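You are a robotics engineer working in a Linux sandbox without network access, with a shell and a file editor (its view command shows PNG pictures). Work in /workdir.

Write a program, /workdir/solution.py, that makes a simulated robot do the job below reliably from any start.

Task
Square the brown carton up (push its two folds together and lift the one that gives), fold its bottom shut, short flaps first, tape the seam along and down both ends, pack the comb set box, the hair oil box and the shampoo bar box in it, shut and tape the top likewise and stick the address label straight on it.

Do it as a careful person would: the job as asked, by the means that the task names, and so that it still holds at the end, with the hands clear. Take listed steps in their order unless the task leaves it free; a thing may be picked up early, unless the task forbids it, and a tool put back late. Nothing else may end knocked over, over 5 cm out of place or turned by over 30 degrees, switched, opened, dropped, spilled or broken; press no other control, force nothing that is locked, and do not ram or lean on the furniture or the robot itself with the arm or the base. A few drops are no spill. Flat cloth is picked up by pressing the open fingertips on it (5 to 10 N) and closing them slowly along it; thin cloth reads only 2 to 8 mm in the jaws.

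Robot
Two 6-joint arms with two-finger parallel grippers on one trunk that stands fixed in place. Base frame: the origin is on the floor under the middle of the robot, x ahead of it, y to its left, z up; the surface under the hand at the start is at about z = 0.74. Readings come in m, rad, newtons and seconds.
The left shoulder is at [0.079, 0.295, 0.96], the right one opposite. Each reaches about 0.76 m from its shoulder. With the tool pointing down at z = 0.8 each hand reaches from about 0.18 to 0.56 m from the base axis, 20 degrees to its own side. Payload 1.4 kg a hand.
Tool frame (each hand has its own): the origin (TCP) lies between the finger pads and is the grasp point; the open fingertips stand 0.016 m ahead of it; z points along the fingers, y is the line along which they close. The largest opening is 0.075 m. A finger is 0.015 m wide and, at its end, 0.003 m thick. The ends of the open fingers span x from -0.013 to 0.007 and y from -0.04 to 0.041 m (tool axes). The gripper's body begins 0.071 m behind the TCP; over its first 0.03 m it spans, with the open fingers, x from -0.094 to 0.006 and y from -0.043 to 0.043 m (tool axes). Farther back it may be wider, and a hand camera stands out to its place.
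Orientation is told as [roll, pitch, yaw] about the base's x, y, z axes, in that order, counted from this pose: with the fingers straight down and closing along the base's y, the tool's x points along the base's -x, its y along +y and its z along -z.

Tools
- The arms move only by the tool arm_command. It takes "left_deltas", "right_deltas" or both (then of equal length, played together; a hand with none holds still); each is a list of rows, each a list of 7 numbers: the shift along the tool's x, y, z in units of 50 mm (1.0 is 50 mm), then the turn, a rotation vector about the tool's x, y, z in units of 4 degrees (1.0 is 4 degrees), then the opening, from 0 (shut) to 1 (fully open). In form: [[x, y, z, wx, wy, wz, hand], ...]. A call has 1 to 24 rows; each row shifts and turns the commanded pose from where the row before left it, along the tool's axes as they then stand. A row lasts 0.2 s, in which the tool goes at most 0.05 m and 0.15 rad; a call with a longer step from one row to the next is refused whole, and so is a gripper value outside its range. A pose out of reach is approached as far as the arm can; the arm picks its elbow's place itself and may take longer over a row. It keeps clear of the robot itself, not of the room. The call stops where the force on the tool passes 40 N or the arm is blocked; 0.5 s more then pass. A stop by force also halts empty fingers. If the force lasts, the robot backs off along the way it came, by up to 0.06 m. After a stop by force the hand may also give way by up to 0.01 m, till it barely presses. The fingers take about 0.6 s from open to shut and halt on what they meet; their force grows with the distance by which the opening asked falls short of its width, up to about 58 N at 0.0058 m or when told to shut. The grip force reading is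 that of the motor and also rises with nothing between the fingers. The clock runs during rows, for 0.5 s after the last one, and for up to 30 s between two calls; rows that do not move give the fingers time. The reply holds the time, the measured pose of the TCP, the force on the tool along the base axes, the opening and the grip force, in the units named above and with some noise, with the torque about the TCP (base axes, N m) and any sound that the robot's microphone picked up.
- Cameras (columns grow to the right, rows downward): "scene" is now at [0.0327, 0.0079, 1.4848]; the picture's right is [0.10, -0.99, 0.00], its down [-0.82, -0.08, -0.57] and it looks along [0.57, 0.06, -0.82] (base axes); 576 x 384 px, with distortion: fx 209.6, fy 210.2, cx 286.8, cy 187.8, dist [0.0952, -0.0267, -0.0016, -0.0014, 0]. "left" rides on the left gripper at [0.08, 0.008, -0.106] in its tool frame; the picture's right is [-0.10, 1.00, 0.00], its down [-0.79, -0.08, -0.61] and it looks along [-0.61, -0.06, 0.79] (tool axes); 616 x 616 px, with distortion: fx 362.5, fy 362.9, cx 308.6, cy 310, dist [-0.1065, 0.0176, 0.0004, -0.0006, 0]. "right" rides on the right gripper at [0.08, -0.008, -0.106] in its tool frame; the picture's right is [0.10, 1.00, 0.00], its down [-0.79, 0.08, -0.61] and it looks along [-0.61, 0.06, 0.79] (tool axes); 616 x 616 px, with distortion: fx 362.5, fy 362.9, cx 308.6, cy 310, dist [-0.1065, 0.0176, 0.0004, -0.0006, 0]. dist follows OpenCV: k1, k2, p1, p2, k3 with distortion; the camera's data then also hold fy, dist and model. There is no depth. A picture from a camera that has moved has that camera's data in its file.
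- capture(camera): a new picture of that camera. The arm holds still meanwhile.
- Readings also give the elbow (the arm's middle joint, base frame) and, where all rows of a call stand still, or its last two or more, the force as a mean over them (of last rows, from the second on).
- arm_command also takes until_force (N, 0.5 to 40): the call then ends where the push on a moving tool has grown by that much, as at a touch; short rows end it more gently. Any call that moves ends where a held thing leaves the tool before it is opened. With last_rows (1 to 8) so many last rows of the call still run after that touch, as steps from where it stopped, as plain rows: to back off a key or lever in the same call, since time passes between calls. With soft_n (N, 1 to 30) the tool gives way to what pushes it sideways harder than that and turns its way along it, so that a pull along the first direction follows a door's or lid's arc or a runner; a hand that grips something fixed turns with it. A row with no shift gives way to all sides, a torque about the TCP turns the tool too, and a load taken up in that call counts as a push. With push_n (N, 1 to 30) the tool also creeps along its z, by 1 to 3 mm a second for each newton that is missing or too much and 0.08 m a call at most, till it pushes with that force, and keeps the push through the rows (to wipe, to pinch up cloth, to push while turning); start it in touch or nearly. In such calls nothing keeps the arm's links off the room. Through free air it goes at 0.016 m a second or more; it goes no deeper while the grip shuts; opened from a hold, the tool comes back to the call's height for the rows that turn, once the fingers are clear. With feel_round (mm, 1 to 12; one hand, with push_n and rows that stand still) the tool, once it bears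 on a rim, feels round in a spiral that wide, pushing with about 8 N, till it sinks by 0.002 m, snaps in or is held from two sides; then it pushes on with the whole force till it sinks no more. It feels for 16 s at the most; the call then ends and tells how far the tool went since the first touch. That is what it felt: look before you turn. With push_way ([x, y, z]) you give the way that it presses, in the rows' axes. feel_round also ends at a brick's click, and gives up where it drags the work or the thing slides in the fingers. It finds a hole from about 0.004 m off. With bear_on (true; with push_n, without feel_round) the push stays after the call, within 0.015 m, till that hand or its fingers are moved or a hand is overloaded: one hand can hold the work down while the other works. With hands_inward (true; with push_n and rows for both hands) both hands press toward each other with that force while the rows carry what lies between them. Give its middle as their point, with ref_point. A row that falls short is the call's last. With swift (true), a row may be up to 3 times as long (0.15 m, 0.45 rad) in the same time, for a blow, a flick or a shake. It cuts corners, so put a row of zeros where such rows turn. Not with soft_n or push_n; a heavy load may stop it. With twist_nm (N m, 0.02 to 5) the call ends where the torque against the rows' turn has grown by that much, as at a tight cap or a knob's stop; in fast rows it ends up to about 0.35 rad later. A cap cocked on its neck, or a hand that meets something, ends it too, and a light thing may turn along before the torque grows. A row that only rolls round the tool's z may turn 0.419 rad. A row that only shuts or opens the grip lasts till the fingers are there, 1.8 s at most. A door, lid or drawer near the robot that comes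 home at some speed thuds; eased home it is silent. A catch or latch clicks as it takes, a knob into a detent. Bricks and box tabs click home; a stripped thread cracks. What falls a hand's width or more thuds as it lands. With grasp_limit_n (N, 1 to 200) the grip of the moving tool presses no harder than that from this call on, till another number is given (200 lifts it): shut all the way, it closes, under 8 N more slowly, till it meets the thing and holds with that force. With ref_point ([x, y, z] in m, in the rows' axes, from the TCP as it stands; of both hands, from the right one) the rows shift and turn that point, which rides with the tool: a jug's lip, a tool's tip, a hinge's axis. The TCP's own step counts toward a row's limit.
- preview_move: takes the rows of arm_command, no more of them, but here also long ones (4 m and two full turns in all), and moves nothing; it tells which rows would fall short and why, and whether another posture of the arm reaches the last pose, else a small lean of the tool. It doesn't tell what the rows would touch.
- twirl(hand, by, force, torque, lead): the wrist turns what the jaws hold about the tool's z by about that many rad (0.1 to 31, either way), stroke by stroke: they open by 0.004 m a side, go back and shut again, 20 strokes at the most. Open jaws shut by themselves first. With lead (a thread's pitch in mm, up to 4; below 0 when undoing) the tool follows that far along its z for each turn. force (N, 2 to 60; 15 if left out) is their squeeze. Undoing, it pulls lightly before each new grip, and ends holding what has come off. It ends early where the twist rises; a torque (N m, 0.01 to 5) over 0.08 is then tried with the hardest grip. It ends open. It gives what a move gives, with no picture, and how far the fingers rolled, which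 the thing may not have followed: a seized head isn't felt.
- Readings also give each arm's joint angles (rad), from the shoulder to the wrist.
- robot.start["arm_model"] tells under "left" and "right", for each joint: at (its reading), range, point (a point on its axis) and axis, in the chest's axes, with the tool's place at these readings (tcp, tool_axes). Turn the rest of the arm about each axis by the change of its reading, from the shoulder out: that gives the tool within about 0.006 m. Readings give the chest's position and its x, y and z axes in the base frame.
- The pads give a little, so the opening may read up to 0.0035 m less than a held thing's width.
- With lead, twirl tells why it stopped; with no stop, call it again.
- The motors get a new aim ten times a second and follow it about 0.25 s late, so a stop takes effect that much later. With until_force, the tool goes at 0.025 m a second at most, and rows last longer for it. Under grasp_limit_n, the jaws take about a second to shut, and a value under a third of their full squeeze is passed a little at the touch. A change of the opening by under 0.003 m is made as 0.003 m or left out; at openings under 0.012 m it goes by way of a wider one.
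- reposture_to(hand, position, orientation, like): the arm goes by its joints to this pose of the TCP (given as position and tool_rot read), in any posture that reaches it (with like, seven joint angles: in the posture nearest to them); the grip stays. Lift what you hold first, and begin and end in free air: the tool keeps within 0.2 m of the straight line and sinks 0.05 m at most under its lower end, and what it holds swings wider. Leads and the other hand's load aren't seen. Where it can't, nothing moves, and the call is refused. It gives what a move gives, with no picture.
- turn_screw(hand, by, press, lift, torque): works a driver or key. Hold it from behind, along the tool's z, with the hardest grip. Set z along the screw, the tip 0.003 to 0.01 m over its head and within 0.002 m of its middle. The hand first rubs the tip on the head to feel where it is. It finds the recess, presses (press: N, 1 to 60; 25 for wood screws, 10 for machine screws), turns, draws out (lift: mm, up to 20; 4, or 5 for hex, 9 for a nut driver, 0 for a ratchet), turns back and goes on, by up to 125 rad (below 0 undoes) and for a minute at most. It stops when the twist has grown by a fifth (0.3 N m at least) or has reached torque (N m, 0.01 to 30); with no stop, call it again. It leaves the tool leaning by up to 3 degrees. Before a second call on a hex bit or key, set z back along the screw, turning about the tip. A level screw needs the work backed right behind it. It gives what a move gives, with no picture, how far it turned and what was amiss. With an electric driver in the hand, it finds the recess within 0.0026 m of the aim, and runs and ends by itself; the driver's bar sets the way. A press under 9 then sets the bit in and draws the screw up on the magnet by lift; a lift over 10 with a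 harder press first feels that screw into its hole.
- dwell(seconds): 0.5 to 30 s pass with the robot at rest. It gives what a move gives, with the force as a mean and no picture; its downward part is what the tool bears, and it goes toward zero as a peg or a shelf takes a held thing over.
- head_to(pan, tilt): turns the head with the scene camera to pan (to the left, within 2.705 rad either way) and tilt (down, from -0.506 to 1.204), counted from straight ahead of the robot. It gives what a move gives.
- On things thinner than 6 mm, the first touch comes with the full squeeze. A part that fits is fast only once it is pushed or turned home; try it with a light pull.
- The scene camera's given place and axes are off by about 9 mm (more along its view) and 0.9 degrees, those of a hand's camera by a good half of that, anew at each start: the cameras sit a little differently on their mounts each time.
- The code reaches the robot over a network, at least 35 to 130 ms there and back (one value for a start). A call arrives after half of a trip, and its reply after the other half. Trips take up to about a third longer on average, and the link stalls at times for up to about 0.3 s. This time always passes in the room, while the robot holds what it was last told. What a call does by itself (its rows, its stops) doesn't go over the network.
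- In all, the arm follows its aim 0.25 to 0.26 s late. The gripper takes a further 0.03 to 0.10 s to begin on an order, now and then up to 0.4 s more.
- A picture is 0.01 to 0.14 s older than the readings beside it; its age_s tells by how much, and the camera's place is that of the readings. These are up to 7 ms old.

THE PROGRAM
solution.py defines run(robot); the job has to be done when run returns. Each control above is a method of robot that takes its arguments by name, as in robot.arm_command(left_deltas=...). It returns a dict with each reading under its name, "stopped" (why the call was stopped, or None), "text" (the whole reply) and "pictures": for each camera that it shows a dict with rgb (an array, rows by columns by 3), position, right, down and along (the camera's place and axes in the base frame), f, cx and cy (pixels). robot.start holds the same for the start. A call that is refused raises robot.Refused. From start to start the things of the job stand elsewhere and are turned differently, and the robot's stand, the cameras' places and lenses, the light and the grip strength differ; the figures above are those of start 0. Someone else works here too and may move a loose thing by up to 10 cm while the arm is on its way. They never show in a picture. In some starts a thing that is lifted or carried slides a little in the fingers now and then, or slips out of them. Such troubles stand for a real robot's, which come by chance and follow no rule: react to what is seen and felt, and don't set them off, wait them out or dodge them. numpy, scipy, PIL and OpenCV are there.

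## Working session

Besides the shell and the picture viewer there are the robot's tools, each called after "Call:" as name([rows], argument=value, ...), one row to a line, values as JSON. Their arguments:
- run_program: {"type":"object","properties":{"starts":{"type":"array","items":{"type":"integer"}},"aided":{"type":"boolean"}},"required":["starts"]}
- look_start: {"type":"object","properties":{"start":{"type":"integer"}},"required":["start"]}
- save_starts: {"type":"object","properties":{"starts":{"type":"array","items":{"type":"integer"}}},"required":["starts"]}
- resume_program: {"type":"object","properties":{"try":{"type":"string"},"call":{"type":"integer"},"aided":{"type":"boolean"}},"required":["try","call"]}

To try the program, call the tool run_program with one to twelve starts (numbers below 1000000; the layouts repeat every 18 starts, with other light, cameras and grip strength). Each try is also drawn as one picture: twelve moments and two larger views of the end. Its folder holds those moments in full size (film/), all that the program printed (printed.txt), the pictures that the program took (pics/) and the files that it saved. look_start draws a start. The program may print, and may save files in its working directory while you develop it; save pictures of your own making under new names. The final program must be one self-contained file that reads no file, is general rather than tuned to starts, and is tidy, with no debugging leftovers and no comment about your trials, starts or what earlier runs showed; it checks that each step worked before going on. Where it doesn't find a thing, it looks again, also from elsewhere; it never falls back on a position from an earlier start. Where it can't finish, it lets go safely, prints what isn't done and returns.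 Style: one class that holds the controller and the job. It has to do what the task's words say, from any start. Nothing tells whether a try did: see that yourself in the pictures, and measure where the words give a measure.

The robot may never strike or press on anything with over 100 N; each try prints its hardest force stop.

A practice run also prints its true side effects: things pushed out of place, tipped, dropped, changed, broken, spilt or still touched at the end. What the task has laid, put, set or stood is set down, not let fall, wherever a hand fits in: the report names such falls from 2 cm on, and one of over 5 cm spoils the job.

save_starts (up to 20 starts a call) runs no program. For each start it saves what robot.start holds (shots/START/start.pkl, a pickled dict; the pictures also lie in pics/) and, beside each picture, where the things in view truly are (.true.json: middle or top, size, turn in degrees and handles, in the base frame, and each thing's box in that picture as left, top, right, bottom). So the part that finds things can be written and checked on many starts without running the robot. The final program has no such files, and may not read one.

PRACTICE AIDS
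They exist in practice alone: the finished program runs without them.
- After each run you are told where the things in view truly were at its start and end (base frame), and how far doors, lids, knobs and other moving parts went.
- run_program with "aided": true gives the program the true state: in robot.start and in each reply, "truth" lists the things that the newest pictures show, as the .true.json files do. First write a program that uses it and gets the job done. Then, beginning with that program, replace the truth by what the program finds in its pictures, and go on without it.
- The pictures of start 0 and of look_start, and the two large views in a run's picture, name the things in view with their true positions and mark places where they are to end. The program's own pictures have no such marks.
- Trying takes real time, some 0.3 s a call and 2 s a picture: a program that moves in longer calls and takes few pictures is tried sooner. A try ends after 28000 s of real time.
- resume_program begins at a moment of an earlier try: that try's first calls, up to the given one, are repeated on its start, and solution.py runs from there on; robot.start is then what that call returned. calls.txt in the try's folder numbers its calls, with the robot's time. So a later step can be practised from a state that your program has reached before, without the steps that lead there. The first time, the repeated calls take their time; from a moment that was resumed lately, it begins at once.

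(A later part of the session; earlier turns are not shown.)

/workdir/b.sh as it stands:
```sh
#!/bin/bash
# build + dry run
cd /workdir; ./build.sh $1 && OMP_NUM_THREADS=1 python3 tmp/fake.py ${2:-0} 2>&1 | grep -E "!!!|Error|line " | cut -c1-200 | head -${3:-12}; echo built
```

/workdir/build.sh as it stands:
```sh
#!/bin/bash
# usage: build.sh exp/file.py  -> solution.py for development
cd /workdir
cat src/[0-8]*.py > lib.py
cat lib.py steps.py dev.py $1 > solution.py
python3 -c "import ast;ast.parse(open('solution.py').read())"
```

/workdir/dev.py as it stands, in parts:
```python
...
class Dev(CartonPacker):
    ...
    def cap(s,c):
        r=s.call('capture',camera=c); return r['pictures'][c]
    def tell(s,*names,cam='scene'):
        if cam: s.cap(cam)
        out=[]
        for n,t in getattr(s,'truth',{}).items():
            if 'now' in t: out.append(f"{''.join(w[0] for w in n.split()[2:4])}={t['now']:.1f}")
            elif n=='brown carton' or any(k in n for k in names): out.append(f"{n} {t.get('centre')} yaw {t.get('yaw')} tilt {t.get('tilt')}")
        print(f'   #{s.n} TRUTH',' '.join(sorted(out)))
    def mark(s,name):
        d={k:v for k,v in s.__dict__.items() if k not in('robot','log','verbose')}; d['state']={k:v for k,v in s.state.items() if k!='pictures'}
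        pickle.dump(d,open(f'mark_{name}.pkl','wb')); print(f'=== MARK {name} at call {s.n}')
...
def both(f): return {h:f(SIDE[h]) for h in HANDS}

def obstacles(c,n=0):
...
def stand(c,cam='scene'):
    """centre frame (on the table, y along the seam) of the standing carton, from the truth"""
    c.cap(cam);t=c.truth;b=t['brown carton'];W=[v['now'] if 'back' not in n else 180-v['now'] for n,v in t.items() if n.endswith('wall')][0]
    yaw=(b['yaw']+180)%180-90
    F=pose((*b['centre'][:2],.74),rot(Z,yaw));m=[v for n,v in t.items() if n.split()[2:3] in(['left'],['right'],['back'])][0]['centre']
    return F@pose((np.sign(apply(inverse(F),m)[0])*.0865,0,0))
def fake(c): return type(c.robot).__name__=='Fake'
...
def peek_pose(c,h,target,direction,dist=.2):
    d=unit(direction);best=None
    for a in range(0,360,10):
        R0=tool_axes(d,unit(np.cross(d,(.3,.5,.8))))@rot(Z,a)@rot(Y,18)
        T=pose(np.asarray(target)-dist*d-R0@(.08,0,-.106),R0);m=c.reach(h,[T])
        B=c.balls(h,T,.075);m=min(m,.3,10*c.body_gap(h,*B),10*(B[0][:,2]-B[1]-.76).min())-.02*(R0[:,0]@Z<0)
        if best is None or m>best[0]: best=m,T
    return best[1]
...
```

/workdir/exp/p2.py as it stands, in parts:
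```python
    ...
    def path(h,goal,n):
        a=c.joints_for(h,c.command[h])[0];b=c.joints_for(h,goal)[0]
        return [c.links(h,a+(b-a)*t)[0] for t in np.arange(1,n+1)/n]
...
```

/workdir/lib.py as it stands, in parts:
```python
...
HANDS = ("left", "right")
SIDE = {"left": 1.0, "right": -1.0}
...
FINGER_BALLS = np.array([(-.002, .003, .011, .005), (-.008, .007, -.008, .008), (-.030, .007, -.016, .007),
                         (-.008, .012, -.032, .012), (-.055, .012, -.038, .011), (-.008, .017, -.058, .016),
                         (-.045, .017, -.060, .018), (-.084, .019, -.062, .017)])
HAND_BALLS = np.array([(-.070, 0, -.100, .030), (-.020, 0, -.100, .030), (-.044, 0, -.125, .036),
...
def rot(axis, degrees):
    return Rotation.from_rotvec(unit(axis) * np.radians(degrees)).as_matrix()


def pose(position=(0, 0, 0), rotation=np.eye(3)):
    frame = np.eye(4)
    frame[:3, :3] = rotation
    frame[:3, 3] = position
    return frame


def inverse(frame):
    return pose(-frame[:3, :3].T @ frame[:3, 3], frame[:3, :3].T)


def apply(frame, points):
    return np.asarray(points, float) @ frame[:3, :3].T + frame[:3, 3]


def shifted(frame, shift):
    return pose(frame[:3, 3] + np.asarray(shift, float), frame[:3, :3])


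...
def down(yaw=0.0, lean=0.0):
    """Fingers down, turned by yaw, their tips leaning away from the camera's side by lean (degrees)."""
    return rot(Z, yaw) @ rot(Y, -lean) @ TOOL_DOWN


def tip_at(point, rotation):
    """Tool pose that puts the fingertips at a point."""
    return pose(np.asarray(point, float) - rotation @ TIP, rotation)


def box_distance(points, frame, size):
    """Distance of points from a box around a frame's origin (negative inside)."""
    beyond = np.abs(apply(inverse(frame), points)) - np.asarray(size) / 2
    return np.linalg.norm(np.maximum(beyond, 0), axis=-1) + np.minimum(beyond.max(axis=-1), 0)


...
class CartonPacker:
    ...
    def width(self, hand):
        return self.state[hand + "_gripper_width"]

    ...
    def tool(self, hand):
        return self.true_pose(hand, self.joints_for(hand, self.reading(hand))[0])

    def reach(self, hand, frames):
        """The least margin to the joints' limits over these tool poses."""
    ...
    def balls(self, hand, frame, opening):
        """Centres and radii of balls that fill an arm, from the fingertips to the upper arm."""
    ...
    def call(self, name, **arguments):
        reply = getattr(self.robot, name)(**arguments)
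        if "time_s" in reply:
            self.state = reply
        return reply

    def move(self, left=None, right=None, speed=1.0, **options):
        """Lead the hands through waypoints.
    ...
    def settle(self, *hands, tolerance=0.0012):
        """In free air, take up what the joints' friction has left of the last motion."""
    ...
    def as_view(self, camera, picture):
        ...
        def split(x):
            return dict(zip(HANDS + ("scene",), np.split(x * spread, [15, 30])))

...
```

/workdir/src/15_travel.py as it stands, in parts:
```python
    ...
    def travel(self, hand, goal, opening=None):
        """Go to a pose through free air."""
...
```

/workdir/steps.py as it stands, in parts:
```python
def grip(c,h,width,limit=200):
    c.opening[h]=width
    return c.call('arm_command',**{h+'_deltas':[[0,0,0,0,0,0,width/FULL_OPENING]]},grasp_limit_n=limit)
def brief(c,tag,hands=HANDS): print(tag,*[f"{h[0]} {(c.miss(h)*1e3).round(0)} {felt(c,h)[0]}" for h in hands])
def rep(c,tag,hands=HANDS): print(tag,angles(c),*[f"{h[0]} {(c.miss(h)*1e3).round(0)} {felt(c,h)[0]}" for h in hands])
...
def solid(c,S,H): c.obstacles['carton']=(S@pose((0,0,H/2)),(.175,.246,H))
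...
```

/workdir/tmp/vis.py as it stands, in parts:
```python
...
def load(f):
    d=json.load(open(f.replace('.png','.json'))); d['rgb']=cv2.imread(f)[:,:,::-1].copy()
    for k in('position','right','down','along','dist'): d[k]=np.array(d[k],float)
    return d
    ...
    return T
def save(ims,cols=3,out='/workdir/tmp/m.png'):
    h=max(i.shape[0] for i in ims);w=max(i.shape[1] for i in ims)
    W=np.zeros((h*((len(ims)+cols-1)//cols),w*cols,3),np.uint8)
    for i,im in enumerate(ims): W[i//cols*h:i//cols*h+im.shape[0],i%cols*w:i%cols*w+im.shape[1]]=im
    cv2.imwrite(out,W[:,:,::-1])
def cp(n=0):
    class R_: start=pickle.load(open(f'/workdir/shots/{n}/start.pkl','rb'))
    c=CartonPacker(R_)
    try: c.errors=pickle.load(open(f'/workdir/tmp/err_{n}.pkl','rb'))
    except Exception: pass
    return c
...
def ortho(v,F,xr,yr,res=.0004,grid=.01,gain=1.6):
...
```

Call:
resume_program(try="060_start0", call=227, aided=true)

```text
start 0: the program ran to its end; ended at 367 s after 30 calls; force stops 0; side effects: none; picture: runs/061_start0/film.png
truly, at the start (base frame, m): brown carton middle [0.486, -0.035, 0.742], turned -89.0 degrees; comb set box middle [0.358, 0.193, 0.753], turned -91.0 degrees; brown carton inside top [0.441, -0.036, 0.828], turned -89.0 degrees; hair oil box middle [0.429, 0.188, 0.76], turned -95.0 degrees; shampoo bar box middle [0.516, 0.18, 0.756], turned -90.0 degrees; address label middle [0.606, 0.202, 0.815], turned -81.0 degrees; brown carton left bottom flap middle [0.395, -0.002, 0.749], turned to 0.0 degrees (shut 90.0, open 0.0); brown carton front bottom flap middle [0.392, -0.037, 0.742], turned to 0.0 degrees (shut 90.0, open 0.0); brown carton back bottom flap middle [0.396, -0.207, 0.752], turned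 to 0.0 degrees (shut 90.0, open 0.0); brown carton left wall middle [0.485, 0.0, 0.749], turned to 2.0 degrees (shut 90.0, open 0.0); brown carton back wall middle [0.489, -0.205, 0.752], turned to 178.0 degrees (shut 90.0, open 0.0); label feeder middle [0.632, 0.206, 0.777], turned -81.0 degrees; brown carton left top flap middle [0.575, 0.002, 0.749], turned to 0.0 degrees (shut 90.0, open 0.0); brown carton front top flap middle [0.58, -0.033, 0.742], turned to 0.0 degrees (shut 90.0, open 0.0); brown carton back top flap middle [0.583, -0.203, 0.752], turned to 0.0 degrees (shut 90.0, open 0.0)
truly, at the end (base frame, m): brown carton middle [0.514, -0.041, 0.792], turned -90.0 degrees; comb set box middle [0.358, 0.193, 0.753], turned -91.0 degrees; hair oil box middle [0.429, 0.188, 0.76], turned -95.0 degrees; shampoo bar box middle [0.516, 0.18, 0.756], turned -90.0 degrees; address label middle [0.606, 0.202, 0.815], turned -81.0 degrees; brown carton right top flap middle [0.427, -0.164, 0.882], turned to 0.0 degrees (shut 90.0, open 0.0); brown carton back top flap middle [0.341, -0.044, 0.886], turned to 1.2 degrees (shut 90.0, open 0.0); brown carton left top flap middle [0.428, 0.079, 0.882], turned to 1.1 degrees (shut 90.0, open 0.0); brown carton right wall middle [0.427, -0.164, 0.792], turned to 88.6 degrees (shut 90.0, open 0.0); red tape gun middle [0.472, -0.419, 0.769], turned 66.0 degrees; brown carton back wall middle [0.34, -0.044, 0.792], turned to 91.4 degrees (shut 90.0, open 0.0); brown carton left wall middle [0.428, 0.079, 0.792], turned to 88.6 degrees (shut 90.0, open 0.0); brown carton right bottom flap middle [0.426, -0.121, 0.75], turned to 95.7 degrees (shut 90.0, open 0.0); brown carton front top flap middle [0.513, -0.041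, 0.886], turned to 1.4 degrees (shut 90.0, open 0.0); brown carton back bottom flap middle [0.384, -0.044, 0.742], turned to 90.2 degrees (shut 90.0, open 0.0); brown carton left bottom flap middle [0.429, 0.036, 0.75], turned to 95.9 degrees (shut 90.0, open 0.0)
truly, parts that move: brown carton left bottom flap turns from 90 (shut) to 0 (open) degrees: 0 at the start, 0 to 98.1 on the way, 95.9 at the end; brown carton front bottom flap turns from 90 (shut) to 0 (open) degrees: 0 at the start, 0 to 90.5 on the way, 90.5 at the end; brown carton back bottom flap turns from 90 (shut) to 0 (open) degrees: 0 at the start, 0 to 90.3 on the way, 90.2 at the end; brown carton left wall turns from 90 (shut) to 0 (open) degrees: 2 at the start, 2 to 88.6 on the way, 88.6 at the end; brown carton back wall turns from 90 (shut) to 0 (open) degrees: 178 at the start, 91.4 to 178 on the way, 91.4 at the end; brown carton left top flap turns from 90 (shut) to 0 (open) degrees: 0 at the start, 0 to 1.1 on the way, 1.1 at the end; brown carton front top flap turns from 90 (shut) to 0 (open) degrees: 0 at the start, 0 to 2.3 on the way, 1.4 at the end; brown carton back top flap turns from 90 (shut) to 0 (open) degrees: 0 at the start, 0 to 5.9 on the way, 1.2 at the end
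clamped W=88.6 bb=90 fb=90 ft=1 lb=98 lt=1 C=[0.346, -0.132, 0.877] -43.0/90 l [ 0. -0.  1.] [ 4.9 -5.9 -2.2] r [-1.  2. -2.] [-4.1  3.3  0.4]
=== MARK clamped at call 237
yawed W=88.6 bb=90 fb=90 ft=1 lb=98 rb=100 C=[0.322, -0.054, 0.881] -86.0/91 l [-0.  0. -1.] [ 0.4 -3.7  1.7] r [-2.  2. -1.] [-1.6  3.1  1.5]
32 W=88.6 bb=90 fb=90 ft=1 lb=98 lt=1 C=[0.306, -0.055, 0.943] -86.0/118 l [-1.  0. -2.] [ 0.2 -2.7  2.2] r [-1.  1. -1.] [-2.7  2.4  1.4]
62 W=88.6 bb=90 bt=6 fb=90 ft=1 lb=97 lt=1 C=[0.421, -0.045, 0.954] -86.0/148 l [-1.  1. -4.] [-0.5 -3.3  1.5] r [0. 3. 3.] [-1.   4.1 -0.8]
90 W=88.6 bb=90 fb=90 ft=1 lb=97 lt=1 C=[0.519, -0.035, 0.916] -87.0/180 l [ 0.  1. -1.] [-0.1 -4.2  1.5] r [0. 4. 8.] [ 0.7  5.2 -1.1]
back W=88.6 bb=90 bt=1 fb=90 ft=1 lb=97 lt=1 C=[0.379, -0.051, 0.915] -86.0/180 l [ 3. -1.  1.] [ 0.  -5.4 -1.3] r [4. 1. 4.] [-2.3  2.9  1.6]
130 W=88.6 bb=90 fb=90 ft=1 lb=96 lt=1 rb=97 C=[0.498, -0.04, 0.912] -87.0/144 l [-1. -1. -4.] [-0.6 -3.1  0.6] r [ 0.  1. -0.] [-0.8  5.  -2.3]
180 W=88.6 bb=90 fb=90 ft=1 lb=96 lt=1 rb=96 C=[0.514, -0.041, 0.794] -90.0/90 l [ 8. -0.  5.] [ 0.1 -6.5 -2. ] r [-2.  3.  1.] [-0.1  4.7 -0.6]
free W=88.6 bb=90 fb=90 ft=1 lb=96 lt=1 rb=96 C=[0.514, -0.041, 0.792] -90.0/90 l [-4. -0. -5.] [-0.   1.2  1.2] r [-0.  1. -3.] [ 0.3 -1.2  2.1]
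=== MARK upright at call 257
```

```bash
cd /workdir
cat > exp/u3.py <<'E'
RESUME='061_start0 upright'
def experiment(c):
    c.verbose=False
    S=pose((.427,-.0425,.74));solid(c,S,.19)
    def view(T,op,target,d,dist):
        c.travel('left',T,op);c.settle('left')
        c.travel('right',peek_pose(c,'right',target,d,dist),.075);c.cap('right');print('L',list(c.tool('left').ravel().round(5)),op)
    view(pose((.36,.10,.99),down(0)),.075,(.39,.10,1.09),(-.05,1,-.1),.32)
    view(pose((.36,.10,.99),down(-90)),.075,(.39,.08,1.09),(-.05,1,-.1),.32)
    view(pose((.36,.10,.99),down(90-20)),.06,(.39,.08,1.09),(-.05,1,-.1),.32)
    c.cap('scene')
E
./b.sh exp/u3.py
```

```text
built
```

Call:
resume_program(try="061_start0", call=257, aided=true)

```text
start 0: the program ran to its end; ended at 397 s after 21 calls; force stops 0; side effects: none; picture: runs/062_start0/film.png
truly, at the start (base frame, m): brown carton middle [0.486, -0.035, 0.742], turned -89.0 degrees; comb set box middle [0.358, 0.193, 0.753], turned -91.0 degrees; brown carton inside top [0.441, -0.036, 0.828], turned -89.0 degrees; hair oil box middle [0.429, 0.188, 0.76], turned -95.0 degrees; shampoo bar box middle [0.516, 0.18, 0.756], turned -90.0 degrees; address label middle [0.606, 0.202, 0.815], turned -81.0 degrees; brown carton left bottom flap middle [0.395, -0.002, 0.749], turned to 0.0 degrees (shut 90.0, open 0.0); brown carton front bottom flap middle [0.392, -0.037, 0.742], turned to 0.0 degrees (shut 90.0, open 0.0); brown carton back bottom flap middle [0.396, -0.207, 0.752], turned to 0.0 degrees (shut 90.0, open 0.0); brown carton left wall middle [0.485, 0.0, 0.749], turned to 2.0 degrees (shut 90.0, open 0.0); brown carton back wall middle [0.489, -0.205, 0.752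], turned to 178.0 degrees (shut 90.0, open 0.0); label feeder middle [0.632, 0.206, 0.777], turned -81.0 degrees; brown carton left top flap middle [0.575, 0.002, 0.749], turned to 0.0 degrees (shut 90.0, open 0.0); brown carton front top flap middle [0.58, -0.033, 0.742], turned to 0.0 degrees (shut 90.0, open 0.0); brown carton back top flap middle [0.583, -0.203, 0.752], turned to 0.0 degrees (shut 90.0, open 0.0)
truly, at the end (base frame, m): brown carton middle [0.514, -0.041, 0.792], turned -90.0 degrees; comb set box middle [0.358, 0.193, 0.753], turned -91.0 degrees; hair oil box middle [0.429, 0.188, 0.76], turned -95.0 degrees; shampoo bar box middle [0.516, 0.18, 0.756], turned -90.0 degrees; address label middle [0.606, 0.202, 0.815], turned -81.0 degrees; brown carton left top flap middle [0.428, 0.079, 0.882], turned to 1.1 degrees (shut 90.0, open 0.0); brown carton back top flap middle [0.341, -0.044, 0.886], turned to 1.2 degrees (shut 90.0, open 0.0); brown carton left wall middle [0.428, 0.079, 0.792], turned to 88.6 degrees (shut 90.0, open 0.0); brown carton front top flap middle [0.513, -0.041, 0.886], turned to 1.4 degrees (shut 90.0, open 0.0); brown carton back wall middle [0.34, -0.044, 0.792], turned to 91.4 degrees (shut 90.0, open 0.0); brown carton left bottom flap middle [0.429, 0.036, 0.75], turned to 95.9 degrees (shut 90.0, open 0.0); brown carton right top flap middle [0.427, -0.164, 0.882], turned to 0.0 degrees (shut 90.0, open 0.0); brown carton back bottom flap middle [0.384, -0.044, 0.742], turned to 90.2 degrees (shut 90.0, open 0.0); brown carton front bottom flap middle [0.471, -0.041, 0.742], turned to 90.5 degrees (shut 90.0, open 0.0); brown carton right bottom flap middle [0.426, -0.121, 0.75], turned to 95.7 degrees (shut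 90.0, open 0.0); brown carton right wall middle [0.427, -0.164, 0.792], turned to 88.6 degrees (shut 90.0, open 0.0)
truly, parts that move: brown carton left bottom flap turns from 90 (shut) to 0 (open) degrees: 0 at the start, 0 to 97.9 on the way, 95.9 at the end; brown carton front bottom flap turns from 90 (shut) to 0 (open) degrees: 0 at the start, 0 to 90.5 on the way, 90.5 at the end; brown carton back bottom flap turns from 90 (shut) to 0 (open) degrees: 0 at the start, 0 to 90.3 on the way, 90.2 at the end; brown carton left wall turns from 90 (shut) to 0 (open) degrees: 2 at the start, 2 to 88.6 on the way, 88.6 at the end; brown carton back wall turns from 90 (shut) to 0 (open) degrees: 178 at the start, 91.4 to 178 on the way, 91.4 at the end; brown carton left top flap turns from 90 (shut) to 0 (open) degrees: 0 at the start, 0 to 1.1 on the way, 1.1 at the end; brown carton front top flap turns from 90 (shut) to 0 (open) degrees: 0 at the start, 0 to 2.2 on the way, 1.4 at the end; brown carton back top flap turns from 90 (shut) to 0 (open) degrees: 0 at the start, 0 to 5.9 on the way, 1.2 at the end
L [-1.0, 0.00117, -0.00231, 0.36058, 0.00117, 1.0, -0.00017, 0.09913, 0.00231, -0.00017, -1.0, 0.99068, 0.0, 0.0, 0.0, 1.0] 0.075
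L [0.00194, 0.99998, 0.00679, 0.36104, 0.99999, -0.00191, -0.00334, 0.09947, -0.00332, 0.0068, -0.99997, 0.99155, 0.0, 0.0, 0.0, 1.0] 0.075
L [-0.34247, -0.93953, 0.00196, 0.3603, -0.93949, 0.34244, -0.00936, 0.09963, 0.00812, -0.00505, -0.99995, 0.99349, 0.0, 0.0, 0.0, 1.0] 0.06
```

```bash
cd /workdir && cat > tmp/hb.py <<'E'
import sys;sys.path.insert(0,'/workdir/tmp')
from vis import *
import glob
run='062_start0';c=cp()
fs=sorted(glob.glob(f'/workdir/runs/{run}/pics/*_right.png'))[-3:]
L=[l for l in open(f'/workdir/runs/{run}/printed.txt') if l.startswith('L ')]
ims=[]
for k,(f,l) in enumerate(zip(fs,L)):
    T=np.array(eval(l[2:l.index(']')+1])).reshape(4,4);op=float(l.split()[-1]);v=c.as_view('right',load(f))
    # plane through the tool, facing the camera; image up = -z tool
    F=T@(pose((0,0,0),np.column_stack([-Z,X,np.cross(-Z,X)])) if k!=1 else pose((-.002,0,0),np.column_stack([-Z,Y,np.cross(-Z,Y)])))
    if k==2: continue
    res=.0005;im=ortho(v,F,(-.03,.28),(-.15,.15),res,gain=2.2)
    ce,r=c.balls('left',T,op);o=v['frame'][:3,3];n=F[:3,2]
    for p,q in zip(ce,r):
        t=((F[:3,3]-o)@n)/((p-o)@n);w=apply(inverse(F),o+(p-o)*t)
        cv2.circle(im,(int((.15-w[1])/res),int((.28-w[0])/res)),int(q*t/res),(255,80,80),1)
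    ims.append(im)
save(ims,2)
E
python3 tmp/hb.py
```

```text
(no output)
```

View /workdir/tmp/m.png

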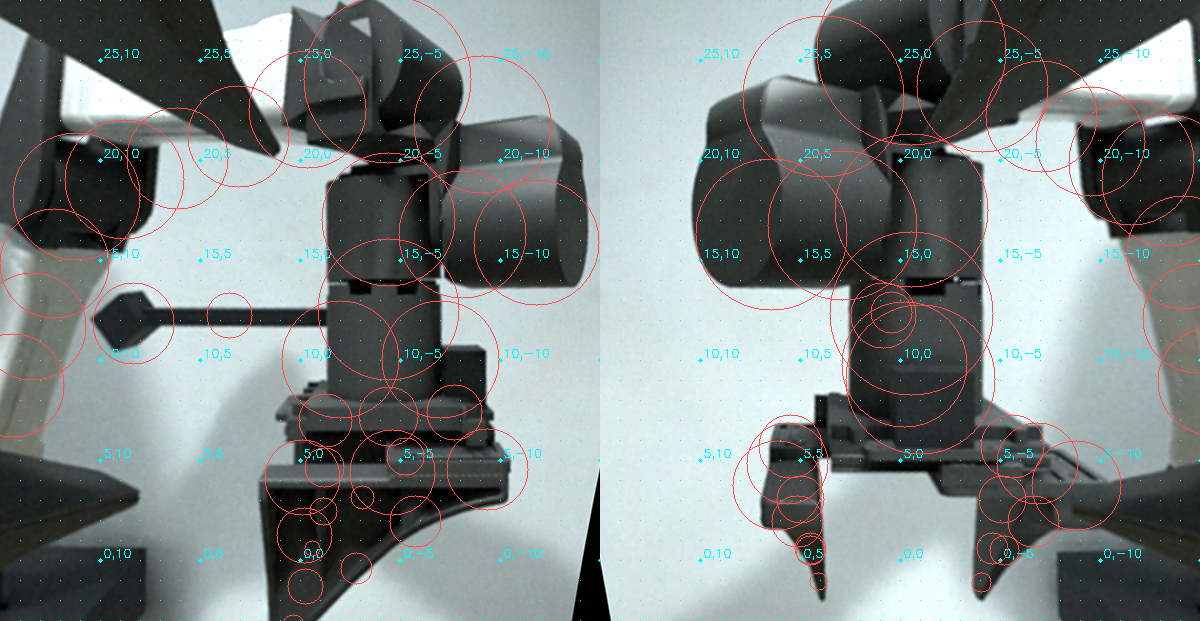

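```bash
cd /workdir && sed -i 's/^WRIST_BALLS = .*/WRIST_BALLS = np.array([(.045, 0, .031), (.080, 0, .033), (.050, .045, .032)])/; s/(-.008, .012, -.032, .012), (-.055, .012, -.038, .011), (-.008, .017, -.058, .016),/(-.006, .011, -.032, .012), (-.055, .012, -.038, .011), (-.005, .014, -.058, .015),/; s/(-.045, .017, -.060, .018), (-.084, .019, -.062, .017)\])/(-.045, .014, -.060, .016), (-.080, .014, -.060, .016)])/' src/00_head.py && cat src/[0-8]*.py > lib.py && python3 - <<'E'
import json,glob
S={}
for f in glob.glob('/workdir/shots/*/pics/*.true.json'):
    for t in json.load(open(f))['things']:
        if 'size' in t: S.setdefault(t['name'],set()).add(tuple(t['size']))
for k,v in S.items():
    if 'flap' not in k and 'wall' not in k: print(k,list(v)[:4])
E
cat > tmp/r8.py <<'E'
import sys;sys.path.insert(0,'/workdir/tmp')
from vis import *
c=cp();c.errors={k:v*0 for k,v in c.errors.items()}
def walls(S): return [(S@pose((s*.0865,0,.095)),(.004,.246,.19)) for s in(1,-1)]+[(S@pose((0,s*.122,.0925)),(.176,.004,.185)) for s in(1,-1)]
for yaw in(0,15):
  S=pose((.42,-.045,.74),rot(Z,yaw));W=walls(S)
  for name,w,z in(('comb',.048,.031),('oil',.042,.043),('sham',.054,.036),('sham on comb',.054,.062),('closed',-.006,.028)):
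    out=[]
    for x in(-.04,-.027,0,.027,.04):
        best=(-1,)
        for y in np.arange(-.06,.05,.008):
            for a in(-10,-5,0,5,10,15):
                for b in(-10,0,8,16,24):
                    T=S@pose((x,y,z),rot(Y,-a)@down(-90,b));B=c.balls('left',T,w+.006)
                    g=min(np.min(box_distance(B[0],*k)-B[1]) for k in W)
                    if g>best[0]: best=(g,y,a,b)
        out.append(f"x{x}: {best[0]*1e3:.0f}mm y{best[1]:.3f} a{best[2]} b{best[3]}")
    print(yaw,name,' | '.join(out))
E
python3 tmp/r8.py
```

```text
comb set box [(0.15, 0.048, 0.026)]
brown carton inside [(0.228, 0.158)]
hair oil box [(0.125, 0.042, 0.04)]
shampoo bar box [(0.078, 0.054, 0.032)]
address label [(0.076, 0.114, 0.0)]
label feeder [(0.12, 0.118, 0.075)]
brown carton [(0.24, 0.101, 0.004)]
red tape gun [(0.307, 0.125, 0.058)]
carton leaflet [(0.42, 0.193, 0.265)]
0 comb x-0.04: -1mm y-0.004 a-10 b8 | x-0.027: 7mm y-0.036 a-5 b16 | x0: 15mm y-0.028 a5 b16 | x0.027: 15mm y-0.028 a15 b16 | x0.04: 4mm y-0.020 a15 b8
0 oil x-0.04: 2mm y-0.012 a-10 b8 | x-0.027: 11mm y-0.044 a-10 b24 | x0: 15mm y-0.028 a0 b16 | x0.027: 15mm y-0.028 a10 b16 | x0.04: 7mm y-0.020 a15 b8
0 sham x-0.04: -4mm y-0.012 a-10 b8 | x-0.027: 6mm y-0.044 a-10 b24 | x0: 15mm y-0.028 a5 b16 | x0.027: 14mm y-0.028 a15 b16 | x0.04: 1mm y-0.028 a15 b8
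0 sham on comb x-0.04: -4mm y-0.036 a-10 b8 | x-0.027: 9mm y-0.020 a-10 b8 | x0: 16mm y-0.004 a5 b0 | x0.027: 14mm y-0.028 a15 b16 | x0.04: 1mm y-0.028 a15 b8
0 closed x-0.04: 13mm y-0.028 a-5 b16 | x-0.027: 15mm y-0.028 a0 b16 | x0: 15mm y-0.028 a10 b16 | x0.027: 15mm y-0.028 a15 b16 | x0.04: 15mm y-0.028 a15 b16
15 comb x-0.04: -1mm y-0.020 a-10 b16 | x-0.027: 11mm y-0.044 a-10 b24 | x0: 15mm y-0.028 a5 b16 | x0.027: 15mm y-0.028 a15 b16 | x0.04: 4mm y-0.004 a15 b8
15 oil x-0.04: 2mm y-0.004 a-10 b8 | x-0.027: 15mm y-0.028 a-10 b16 | x0: 15mm y-0.028 a0 b16 | x0.027: 15mm y-0.028 a10 b16 | x0.04: 7mm y-0.020 a15 b8
15 sham x-0.04: -4mm y-0.004 a-10 b8 | x-0.027: 9mm y-0.028 a-10 b16 | x0: 15mm y-0.028 a0 b16 | x0.027: 14mm y-0.028 a15 b16 | x0.04: 1mm y-0.004 a15 b8
15 sham on comb x-0.04: -4mm y-0.036 a-10 b8 | x-0.027: 9mm y-0.020 a-10 b8 | x0: 15mm y-0.028 a0 b16 | x0.027: 14mm y-0.028 a15 b16 | x0.04: 1mm y-0.004 a15 b8
15 closed x-0.04: 11mm y-0.044 a-10 b24 | x-0.027: 11mm y-0.044 a-10 b24 | x0: 14mm y-0.028 a10 b16 | x0.027: 15mm y-0.028 a10 b16 | x0.04: 15mm y-0.028 a10 b16
```

```bash
cd /workdir && cat >> steps.py <<'E'
BOX={'comb':(.15,.048,.026),'hair':(.125,.042,.04),'shampoo':(.078,.054,.032)}
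def open_carton(c,S):
    c.obstacles.pop('carton',None)
    for s in(1,-1): c.obstacles[f'long{s}']=(S@pose((s*.0865,0,.095)),(.004,.246,.19));c.obstacles[f'short{s}']=(S@pose((0,s*.122,.0925)),(.176,.004,.185))
def no_carton(c):
    for k in('carton','long1','long-1','short1','short-1'): c.obstacles.pop(k,None)
def pack(c,S,name,x,push,depth=.017,floor=.008):
    h='left';L,w,t=BOX[name];B=c.obstacles[name][0];B=pose((*B[:2,3],.74),B[:3,:3]@rot(Z,90))
    g=tip_at((0,0,t-depth),down(-90,16))
    solid(c,S,.19);c.travel(h,shifted(B@g,(0,0,.05)),w+.016);c.settle(h);del c.obstacles[name]
    c.move(left=B@g,speed=.5);c.settle(h);c.move(left=w+.006);grip(c,h,0.,9);print(name,c.width(h),c.state['left_grasp_force'])
    c.move(left=shifted(B@g,(0,0,.06)),speed=.6);brief(c,'lifted',[h])
    c.carried[h]=np.c_[apply(inverse(g),[(0,y,t/2) for y in np.linspace(-L/2+.02,L/2-.02,4)]),[.028]*4]
    def at(z,x=x): return S@pose((x,-.032,z+floor),rot(Y,-3-x*250))@g
    c.travel(h,at(.22));c.carried[h]=np.zeros((0,4));no_carton(c);open_carton(c,S);c.settle(h)
    c.move(left=[at(.16),at(.10),at(.04)],speed=.7);brief(c,'in',[h]);c.move(left=at(.002),speed=.3);brief(c,'down',[h])
    grip(c,h,w+.007);c.move(left=at(depth+.012),speed=.6);c.tell(name)
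    if push:
        def tip(x,z): return S@tip_at((x,-.032,z),rot(Y,-5-x*250)@down(-90,16))
        c.move(left=0.);x0=x-push*(w/2+.014);z=floor+t
        c.move(left=[tip(x0,z+.012),tip(x0,floor+.012)],speed=.6);c.move(left=tip(push*(.082-w-.003),floor+.012),speed=.4);brief(c,'pushed',[h])
        c.move(left=[tip(push*.015,floor+.015),tip(0,.07)],speed=.7)
    c.move(left=[at(.13,0),at(.22,0)]);c.tell(name);no_carton(c)
def top_short(c,S,H):
    def short(s,a,r=.065,off=.005,f=0.,x=0.):
        return S@tip_at(np.array([x,s*.122,H-.003])+rot(X,s*a)@(0,s*off,r),rot(Y,-np.interp(a,[0,90],[22,12]))@down(-90*s,np.interp(a,[90,156],[35,16]))),S[:3,:3]@rot(X,s*a)@(0,-s*f,0)
    solid(c,S,H+.0855)
    for h in HANDS: c.travel(h,short(SIDE[h],0,.11,.04)[0],0.)
    no_carton(c)
    c.move(**both(lambda s:short(s,0,.065,.02)));c.settle(*HANDS)
    c.move(**both(lambda s:[short(s,min(a,156 if s>0 else 118),f=4.*(a>0)) for a in [*range(0,151,15),156]]),speed=.6);c.call('dwell',seconds=8);rep(c,'150')
    c.move(left=[short(1,a) for a in(135,120,105,90,70,50)]+[short(1,0,.11,.03)],right=[short(-1,105,f=2),short(-1,98,f=2,x=.03)]);rep(c,'free')
    return short
E
cat > exp/u4.py <<'E'
RESUME='061_start0 upright'
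def experiment(c):
    c.verbose=False
    S=pose((.427,-.0425,.74));H=.1035
    pack(c,S,'comb',.012,1);pack(c,S,'hair',-.012,-1);pack(c,S,'shampoo',-.002,0,.012,.014)
    solid(c,S,.19);c.travel('left',peek_pose(c,'left',apply(S,(0,0,.03)),(.1,-.1,-1),.33));c.cap('left')
    c.mark('packed')
    if not fake(c): S=stand(c)
    top_short(c,S,H);c.S=S;c.mark('short')
E
./b.sh exp/u4.py
```

```text
!!! NO WAY left {'hair': (0.029, 0.023, 0.219), 'carton': (0.03, -0.075, 0.023)} 0.8007301897938233 -0.7248881275201318
  File "/workdir/tmp/fake.py", line 20, in <module>
  File "/workdir/solution.py", line 725, in run
  File "/workdir/solution.py", line 796, in experiment
  File "/workdir/solution.py", line 627, in pack
  File "/workdir/solution.py", line 360, in travel
built
```

```bash
cd /workdir && cat > tmp/r9.py <<'E'
import sys;sys.path.insert(0,'/workdir/tmp')
from vis import *
c=cp();c.errors={k:v*0 for k,v in c.errors.items()}
def walls(S): return [(S@pose((s*.0865,0,.095)),(.004,.246,.19)) for s in(1,-1)]+[(S@pose((0,s*.122,.0925)),(.176,.004,.185)) for s in(1,-1)]
for P,yaw in(((.427,-.0425),0),((.39,-.04),0),((.39,-.04),15),((.39,0),0)):
  S=pose((*P,.74),rot(Z,yaw));W=walls(S);print(P,yaw)
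  for x in(-.012,.012):
    out=[]
    for z in(.031,.07,.11,.15,.22):
        best=(-9,)
        for y in np.arange(-.06,.03,.008):
            for a in(-5,0,5,10,15,20,25):
                for b in(8,16,24,32):
                    T=S@pose((x,y,z),rot(Y,-a)@down(-90,b));B=c.balls('left',T,.06)
                    g=min(np.min(box_distance(B[0],*k)-B[1]) for k in W);m=c.reach('left',[T]);sc=min(g,.015)+min(m-.12,0)*.1-1e-5*(abs(a)+abs(b-16))-.01*abs(y+.028)
                    if sc>best[0]: best=(sc,g,m,y,a,b)
        out.append(f"z{z}: {best[1]*1e3:.0f}mm m{best[2]:.2f} y{best[3]:.3f} a{best[4]} b{best[5]}")
    print('  ',x,' | '.join(out))
E
python3 tmp/r9.py
```

```text
(0.427, -0.0425) 0
   -0.012 z0.031: 12mm m0.68 y-0.028 a0 b16 | z0.07: 15mm m0.41 y-0.028 a-5 b16 | z0.11: 16mm m0.16 y-0.028 a-5 b16 | z0.15: 18mm m0.23 y-0.028 a0 b16 | z0.22: 39mm m0.22 y-0.028 a10 b16
   0.012 z0.031: 15mm m0.87 y-0.028 a10 b16 | z0.07: 15mm m0.62 y-0.028 a5 b16 | z0.11: 16mm m0.48 y-0.028 a5 b16 | z0.15: 22mm m0.19 y-0.028 a5 b16 | z0.22: 43mm m0.23 y-0.028 a15 b16
(0.39, -0.04) 0
   -0.012 z0.031: 13mm m0.81 y-0.028 a0 b16 | z0.07: 15mm m0.58 y-0.028 a-5 b16 | z0.11: 16mm m0.45 y-0.028 a-5 b16 | z0.15: 18mm m0.43 y-0.028 a0 b16 | z0.22: 39mm m0.24 y-0.028 a5 b16
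   0.012 z0.031: 15mm m0.86 y-0.028 a5 b16 | z0.07: 15mm m0.75 y-0.028 a5 b16 | z0.11: 16mm m0.62 y-0.028 a5 b16 | z0.15: 18mm m0.34 y-0.028 a0 b16 | z0.22: 40mm m0.25 y-0.028 a0 b24
(0.39, -0.04) 15
   -0.012 z0.031: 16mm m1.17 y-0.052 a-5 b32 | z0.07: 15mm m0.65 y-0.028 a-5 b16 | z0.11: 16mm m0.52 y-0.028 a-5 b16 | z0.15: 18mm m0.45 y-0.028 a0 b16 | z0.22: 39mm m0.21 y-0.028 a5 b16
   0.012 z0.031: 15mm m0.88 y-0.028 a5 b16 | z0.07: 15mm m0.76 y-0.028 a5 b16 | z0.11: 16mm m0.64 y-0.028 a5 b16 | z0.15: 18mm m0.39 y-0.028 a0 b16 | z0.22: 40mm m0.36 y-0.028 a0 b24
(0.39, 0) 0
   -0.012 z0.031: 13mm m0.90 y-0.028 a0 b16 | z0.07: 15mm m0.67 y-0.028 a-5 b16 | z0.11: 16mm m0.55 y-0.028 a-5 b16 | z0.15: 18mm m0.52 y-0.028 a0 b16 | z0.22: 39mm m0.23 y-0.028 a0 b16
   0.012 z0.031: 15mm m1.07 y-0.028 a10 b16 | z0.07: 15mm m0.84 y-0.028 a5 b16 | z0.11: 16mm m0.72 y-0.028 a5 b16 | z0.15: 18mm m0.45 y-0.028 a0 b16 | z0.22: 39mm m0.14 y-0.028 a0 b16
```

```bash
cd /workdir && python3 - <<'E'
p='steps.py';s=open(p).read()
s=s.replace("rot(Y,-3-x*250))@g","rot(Y,-np.interp(z,[.06,.19],[3+x*250,16])))@g").replace("at(.22)","at(.21)").replace("at(.22,0)","at(.19,0)").replace("[at(.16),at(.10),at(.04)]","[at(.16),at(.11),at(.06),at(.04)]").replace("[at(.13,0),","[at(.06,0),at(.13,0),")
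open(p,'w').write(s)
E
./b.sh exp/u4.py
```

```text
!!! UNREACHABLE left row 5 of 12 -0.028 [0.4866 0.1393 1.0316] [ 0.39  0.7   0.65  1.56  1.42 -1.19]
built
```

Call:
resume_program(try="061_start0", call=257, aided=true)

```text
start 0: the program ran to its end; ended at 505 s after 99 calls; force stops 0; side effects: post carton right top is still touched; picture: runs/063_start0/film.png
truly, at the start (base frame, m): brown carton middle [0.486, -0.035, 0.742], turned -89.0 degrees; comb set box middle [0.358, 0.193, 0.753], turned -91.0 degrees; brown carton inside top [0.441, -0.036, 0.828], turned -89.0 degrees; hair oil box middle [0.429, 0.188, 0.76], turned -95.0 degrees; shampoo bar box middle [0.516, 0.18, 0.756], turned -90.0 degrees; address label middle [0.606, 0.202, 0.815], turned -81.0 degrees; brown carton left bottom flap middle [0.395, -0.002, 0.749], turned to 0.0 degrees (shut 90.0, open 0.0); brown carton front bottom flap middle [0.392, -0.037, 0.742], turned to 0.0 degrees (shut 90.0, open 0.0); brown carton back bottom flap middle [0.396, -0.207, 0.752], turned to 0.0 degrees (shut 90.0, open 0.0); brown carton left wall middle [0.485, 0.0, 0.749], turned to 2.0 degrees (shut 90.0, open 0.0); brown carton back wall middle [0.489, -0.205, 0.752], turned to 178.0 degrees (shut 90.0, open 0.0); label feeder middle [0.632, 0.206, 0.777], turned -81.0 degrees; brown carton left top flap middle [0.575, 0.002, 0.749], turned to 0.0 degrees (shut 90.0, open 0.0); brown carton front top flap middle [0.58, -0.033, 0.742], turned to 0.0 degrees (shut 90.0, open 0.0); brown carton back top flap middle [0.583, -0.203, 0.752], turned to 0.0 degrees (shut 90.0, open 0.0)
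truly, at the end (base frame, m): brown carton middle [0.514, -0.039, 0.792], turned -90.0 degrees; comb set box middle [0.48, -0.075, 0.76], turned -94.0 degrees; brown carton inside top [0.427, -0.039, 0.748], turned -90.0 degrees; hair oil box middle [0.365, -0.069, 0.767], turned -88.0 degrees; shampoo bar box middle [0.516, 0.18, 0.756], turned -90.0 degrees; address label middle [0.606, 0.202, 0.815], turned -81.0 degrees; brown carton right top flap middle [0.426, -0.121, 0.831], turned to 101.1 degrees (shut 90.0, open 0.0); brown carton right wall middle [0.427, -0.163, 0.792], turned to 88.6 degrees (shut 90.0, open 0.0); brown carton front top flap middle [0.513, -0.039, 0.886], turned to 1.4 degrees (shut 90.0, open 0.0); brown carton right bottom flap middle [0.426, -0.12, 0.746], turned to 89.9 degrees (shut 90.0, open 0.0); brown carton front bottom flap middle [0.47, -0.039, 0.742], turned to 90.2 degrees (shut 90.0, open 0.0); brown carton back top flap middle [0.341, -0.043, 0.886], turned to 1.2 degrees (shut 90.0, open 0.0); brown carton back wall middle [0.34, -0.043, 0.792], turned to 91.4 degrees (shut 90.0, open 0.0); brown carton back bottom flap middle [0.383, -0.043, 0.742], turned to 90.2 degrees (shut 90.0, open 0.0); brown carton left top flap middle [0.428, 0.038, 0.833], turned to 98.7 degrees (shut 90.0, open 0.0); brown carton left wall middle [0.427, 0.081, 0.792], turned to 88.6 degrees (shut 90.0, open 0.0)
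truly, parts that move: brown carton left bottom flap turns from 90 (shut) to 0 (open) degrees: 0 at the start, 0 to 95.9 on the way, 90 at the end; brown carton front bottom flap turns from 90 (shut) to 0 (open) degrees: 0 at the start, 0 to 90.5 on the way, 90.2 at the end; brown carton back bottom flap turns from 90 (shut) to 0 (open) degrees: 0 at the start, 0 to 90.2 on the way, 90.2 at the end; brown carton left wall turns from 90 (shut) to 0 (open) degrees: 2 at the start, 2 to 88.6 on the way, 88.6 at the end; brown carton back wall turns from 90 (shut) to 0 (open) degrees: 178 at the start, 91.4 to 178 on the way, 91.4 at the end; brown carton left top flap turns from 90 (shut) to 0 (open) degrees: 0 at the start, 0 to 162.5 on the way, 98.7 at the end; brown carton front top flap turns from 90 (shut) to 0 (open) degrees: 0 at the start, 0 to 1.4 on the way, 1.4 at the end; brown carton back top flap turns from 90 (shut) to 0 (open) degrees: 0 at the start, 0 to 1.2 on the way, 1.2 at the end
comb 0.0472 12.2
lifted l [-3.  1. -1.] [-0.1  0.6  3.5]
in l [-3.  1. -2.] [ 0.   0.2 -1.5]
down l [-2.  1.  1.] [ 0.5 -0.3 -2.6]
   #280 TRUTH bb=90.2 brown carton [0.514, -0.041, 0.792] yaw -90.0 tilt 90 bt=1.2 bw=91.4 comb set box [0.436, -0.073, 0.763] yaw -91.0 tilt 2 fb=90.4 ft=1.4 lb=92.8 lt=1.1 lw=88.6 rb=91.5 rt=0.0 rw=88.6
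pushed l [-4.  1. -2.] [ 0.8  0.5 -0.3]
   #286 TRUTH bb=90.2 brown carton [0.514, -0.041, 0.792] yaw -90.0 tilt 90 bt=1.2 bw=91.4 comb set box [0.479, -0.076, 0.763] yaw -94.0 tilt 1 fb=90.4 ft=1.4 lb=92.6 lt=1.1 lw=88.6 rb=91.4 rt=0.0 rw=88.6
hair 0.0415 11.9
lifted l [-4.  1. -5.] [-0.5  0.3  5.4]
in l [-3.  3. -5.] [-0.2  0.1 -0.4]
down l [-3.  3. -2.] [ 0.1 -0.2 -1.5]
   #309 TRUTH bb=90.2 brown carton [0.514, -0.041, 0.792] yaw -90.0 tilt 90 bt=1.2 bw=91.4 fb=90.4 ft=1.4 hair oil box [0.411, -0.07, 0.767] yaw -91.0 tilt 3 lb=90.7 lt=1.1 lw=88.6 rb=90.1 rt=0.0 rw=88.6
pushed l [ 4. -1.  2.] [-1.2  0.  -0.8]
   #315 TRUTH bb=90.2 brown carton [0.514, -0.041, 0.792] yaw -90.0 tilt 90 bt=1.2 bw=91.4 fb=90.3 ft=1.4 hair oil box [0.369, -0.07, 0.767] yaw -86.0 tilt 3 lb=90.1 lt=1.1 lw=88.6 rb=90.0 rt=0.0 rw=88.6
shampoo 0.0 16.7
lifted l [-1.  5. -1.] [-0.3 -0.3  2.5]
!!! UNREACHABLE left row 5 of 12 -0.028 [0.4866 0.1393 1.0316] [ 0.39  0.7   0.65  1.56  1.42 -1.19]
in l [-1. -0.  4.] [ 0.4 -0.6 -3.1]
down l [-1.  0.  1.] [ 0.2 -0.3 -2.3]
   #337 TRUTH bb=90.2 brown carton [0.513, -0.041, 0.792] yaw -90.0 tilt 90 bt=1.2 bw=91.4 fb=90.3 ft=1.4 lb=90.0 lt=1.1 lw=88.6 rb=90.0 rt=0.0 rw=88.6 shampoo bar box [0.516, 0.18, 0.756] yaw -90.0 tilt 0
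   #339 TRUTH bb=90.2 brown carton [0.513, -0.041, 0.792] yaw -90.0 tilt 90 bt=1.2 bw=91.4 fb=90.3 ft=1.4 lb=90.0 lt=1.1 lw=88.6 rb=90.0 rt=0.0 rw=88.6 shampoo bar box [0.516, 0.18, 0.756] yaw -90.0 tilt 0
=== MARK packed at call 342
150 W=88.6 bb=90 bt=1 fb=90 lb=90 lt=162 rb=90 rt=120 C=[0.513, -0.039, 0.792] -90.0/90 l [-5.  4. -0.] [ 0.8  3.2 -3.4] r [-3. -1. -3.] [ 0.5 -1.4 -3.2]
free W=88.6 bb=90 bt=1 fb=90 ft=1 lt=99 rb=90 rt=101 C=[0.514, -0.039, 0.792] -90.0/90 l [-5. -1. -2.] [-1.   1.1  2.4] r [-5. -0. -4.] [ 0.2 -0.5 -0.7]
=== MARK short at call 356
```

```bash
cd /workdir && cat tmp/lg2.py; python3 tmp/lg2.py 319 328; python3 - <<'E'
import sys;sys.path.insert(0,'/workdir/tmp')
from vis import *
import glob
fs=sorted(glob.glob('/workdir/runs/063_start0/pics/*_left.png'));print(fs[-1], sorted(glob.glob('/workdir/runs/063_start0/film/*'))[-5:])
a=cv2.imread(fs[-1])[::-1,::-1,::-1]
b=cv2.imread('/workdir/start0/pics/000_left.png')[::-1,::-1,::-1]
b=cv2.imread(sorted(glob.glob('/workdir/shots/0/pics/*left.png'))[0])[::-1,::-1,::-1]
save([np.clip(a*1.3,0,255),np.clip(b*1.3,0,255)],2)
E
```

```text
import sys,pickle,glob,os,numpy as np
np.set_printoptions(precision=4,suppress=True,linewidth=200)
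d=os.environ.get('RUN') or sorted(glob.glob('/workdir/runs/*'))[-1]
for n,name,k,r,aim in pickle.load(open(d+'/log.pkl','rb')):
    if int(sys.argv[1])<=n<=int(sys.argv[2]) and name=='arm_command':
        print(n,r['time_s'],{a[0]:len(b) for a,b in k.items() if 'deltas' in a},*[f"{h[0]} {r[h+'_position']} F{r[h+'_contact_force']}" for h in('left','right')],r['stopped'] or '')
319 441.9 {'l': 1} l [0.5137, 0.1863, 0.8308] F[-4.1, -0.9, 6.5] r [0.2621, -0.3073, 1.0568] F[0.6, -0.1, 1.1] 
320 442.7 {'l': 1} l [0.5137, 0.1864, 0.8307] F[-8.1, -0.3, 7.4] r [0.2621, -0.3073, 1.0568] F[1.0, -0.6, 0.4] 
321 443.9 {'l': 3} l [0.5141, 0.1856, 0.8278] F[-4.7, -0.4, 21.8] r [0.2621, -0.3073, 1.0568] F[1.0, 0.7, 0.5] 
322 444.7 {'l': 1} l [0.5139, 0.1856, 0.8261] F[-9.8, 0.7, 27.6] r [0.2621, -0.3073, 1.0568] F[0.9, -0.8, -0.2] 
323 445.4 {'l': 1} l [0.5139, 0.1858, 0.8261] F[-8.3, 0.0, 27.3] r [0.2621, -0.3073, 1.0568] F[0.3, -0.8, 0.4] 
324 446.2 {'l': 1} l [0.514, 0.1859, 0.826] F[-10.8, 0.7, 25.1] r [0.262, -0.3073, 1.0568] F[1.3, 0.0, 1.1] 
325 447.0 {'l': 1} l [0.5142, 0.1864, 0.8255] F[-9.1, -0.1, 27.6] r [0.262, -0.3073, 1.0568] F[0.9, 0.5, 0.4] 
326 448.2 {'l': 1} l [0.5188, 0.1856, 0.8273] F[-10.3, 1.4, 18.5] r [0.262, -0.3073, 1.0568] F[0.6, 0.4, 0.4] 
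327 452.2 {'l': 1} l [0.5457, 0.1847, 0.8292] F[-4.1, 0.6, 15.9] r [0.262, -0.3073, 1.0568] F[1.4, 0.1, 0.3] 
328 453.3 {'l': 3} l [0.5122, 0.1922, 0.8366] F[-2.9, 0.5, -2.0] r [0.262, -0.3073, 1.0568] F[0.8, -0.6, 0.9] 
/workdir/runs/063_start0/pics/399_left.png ['/workdir/runs/063_start0/film/07_467s.png', '/workdir/runs/063_start0/film/08_473s.png', '/workdir/runs/063_start0/film/09_502s.png', '/workdir/runs/063_start0/film/10_505s.png', '/workdir/runs/063_start0/film/11_505s.png']
```

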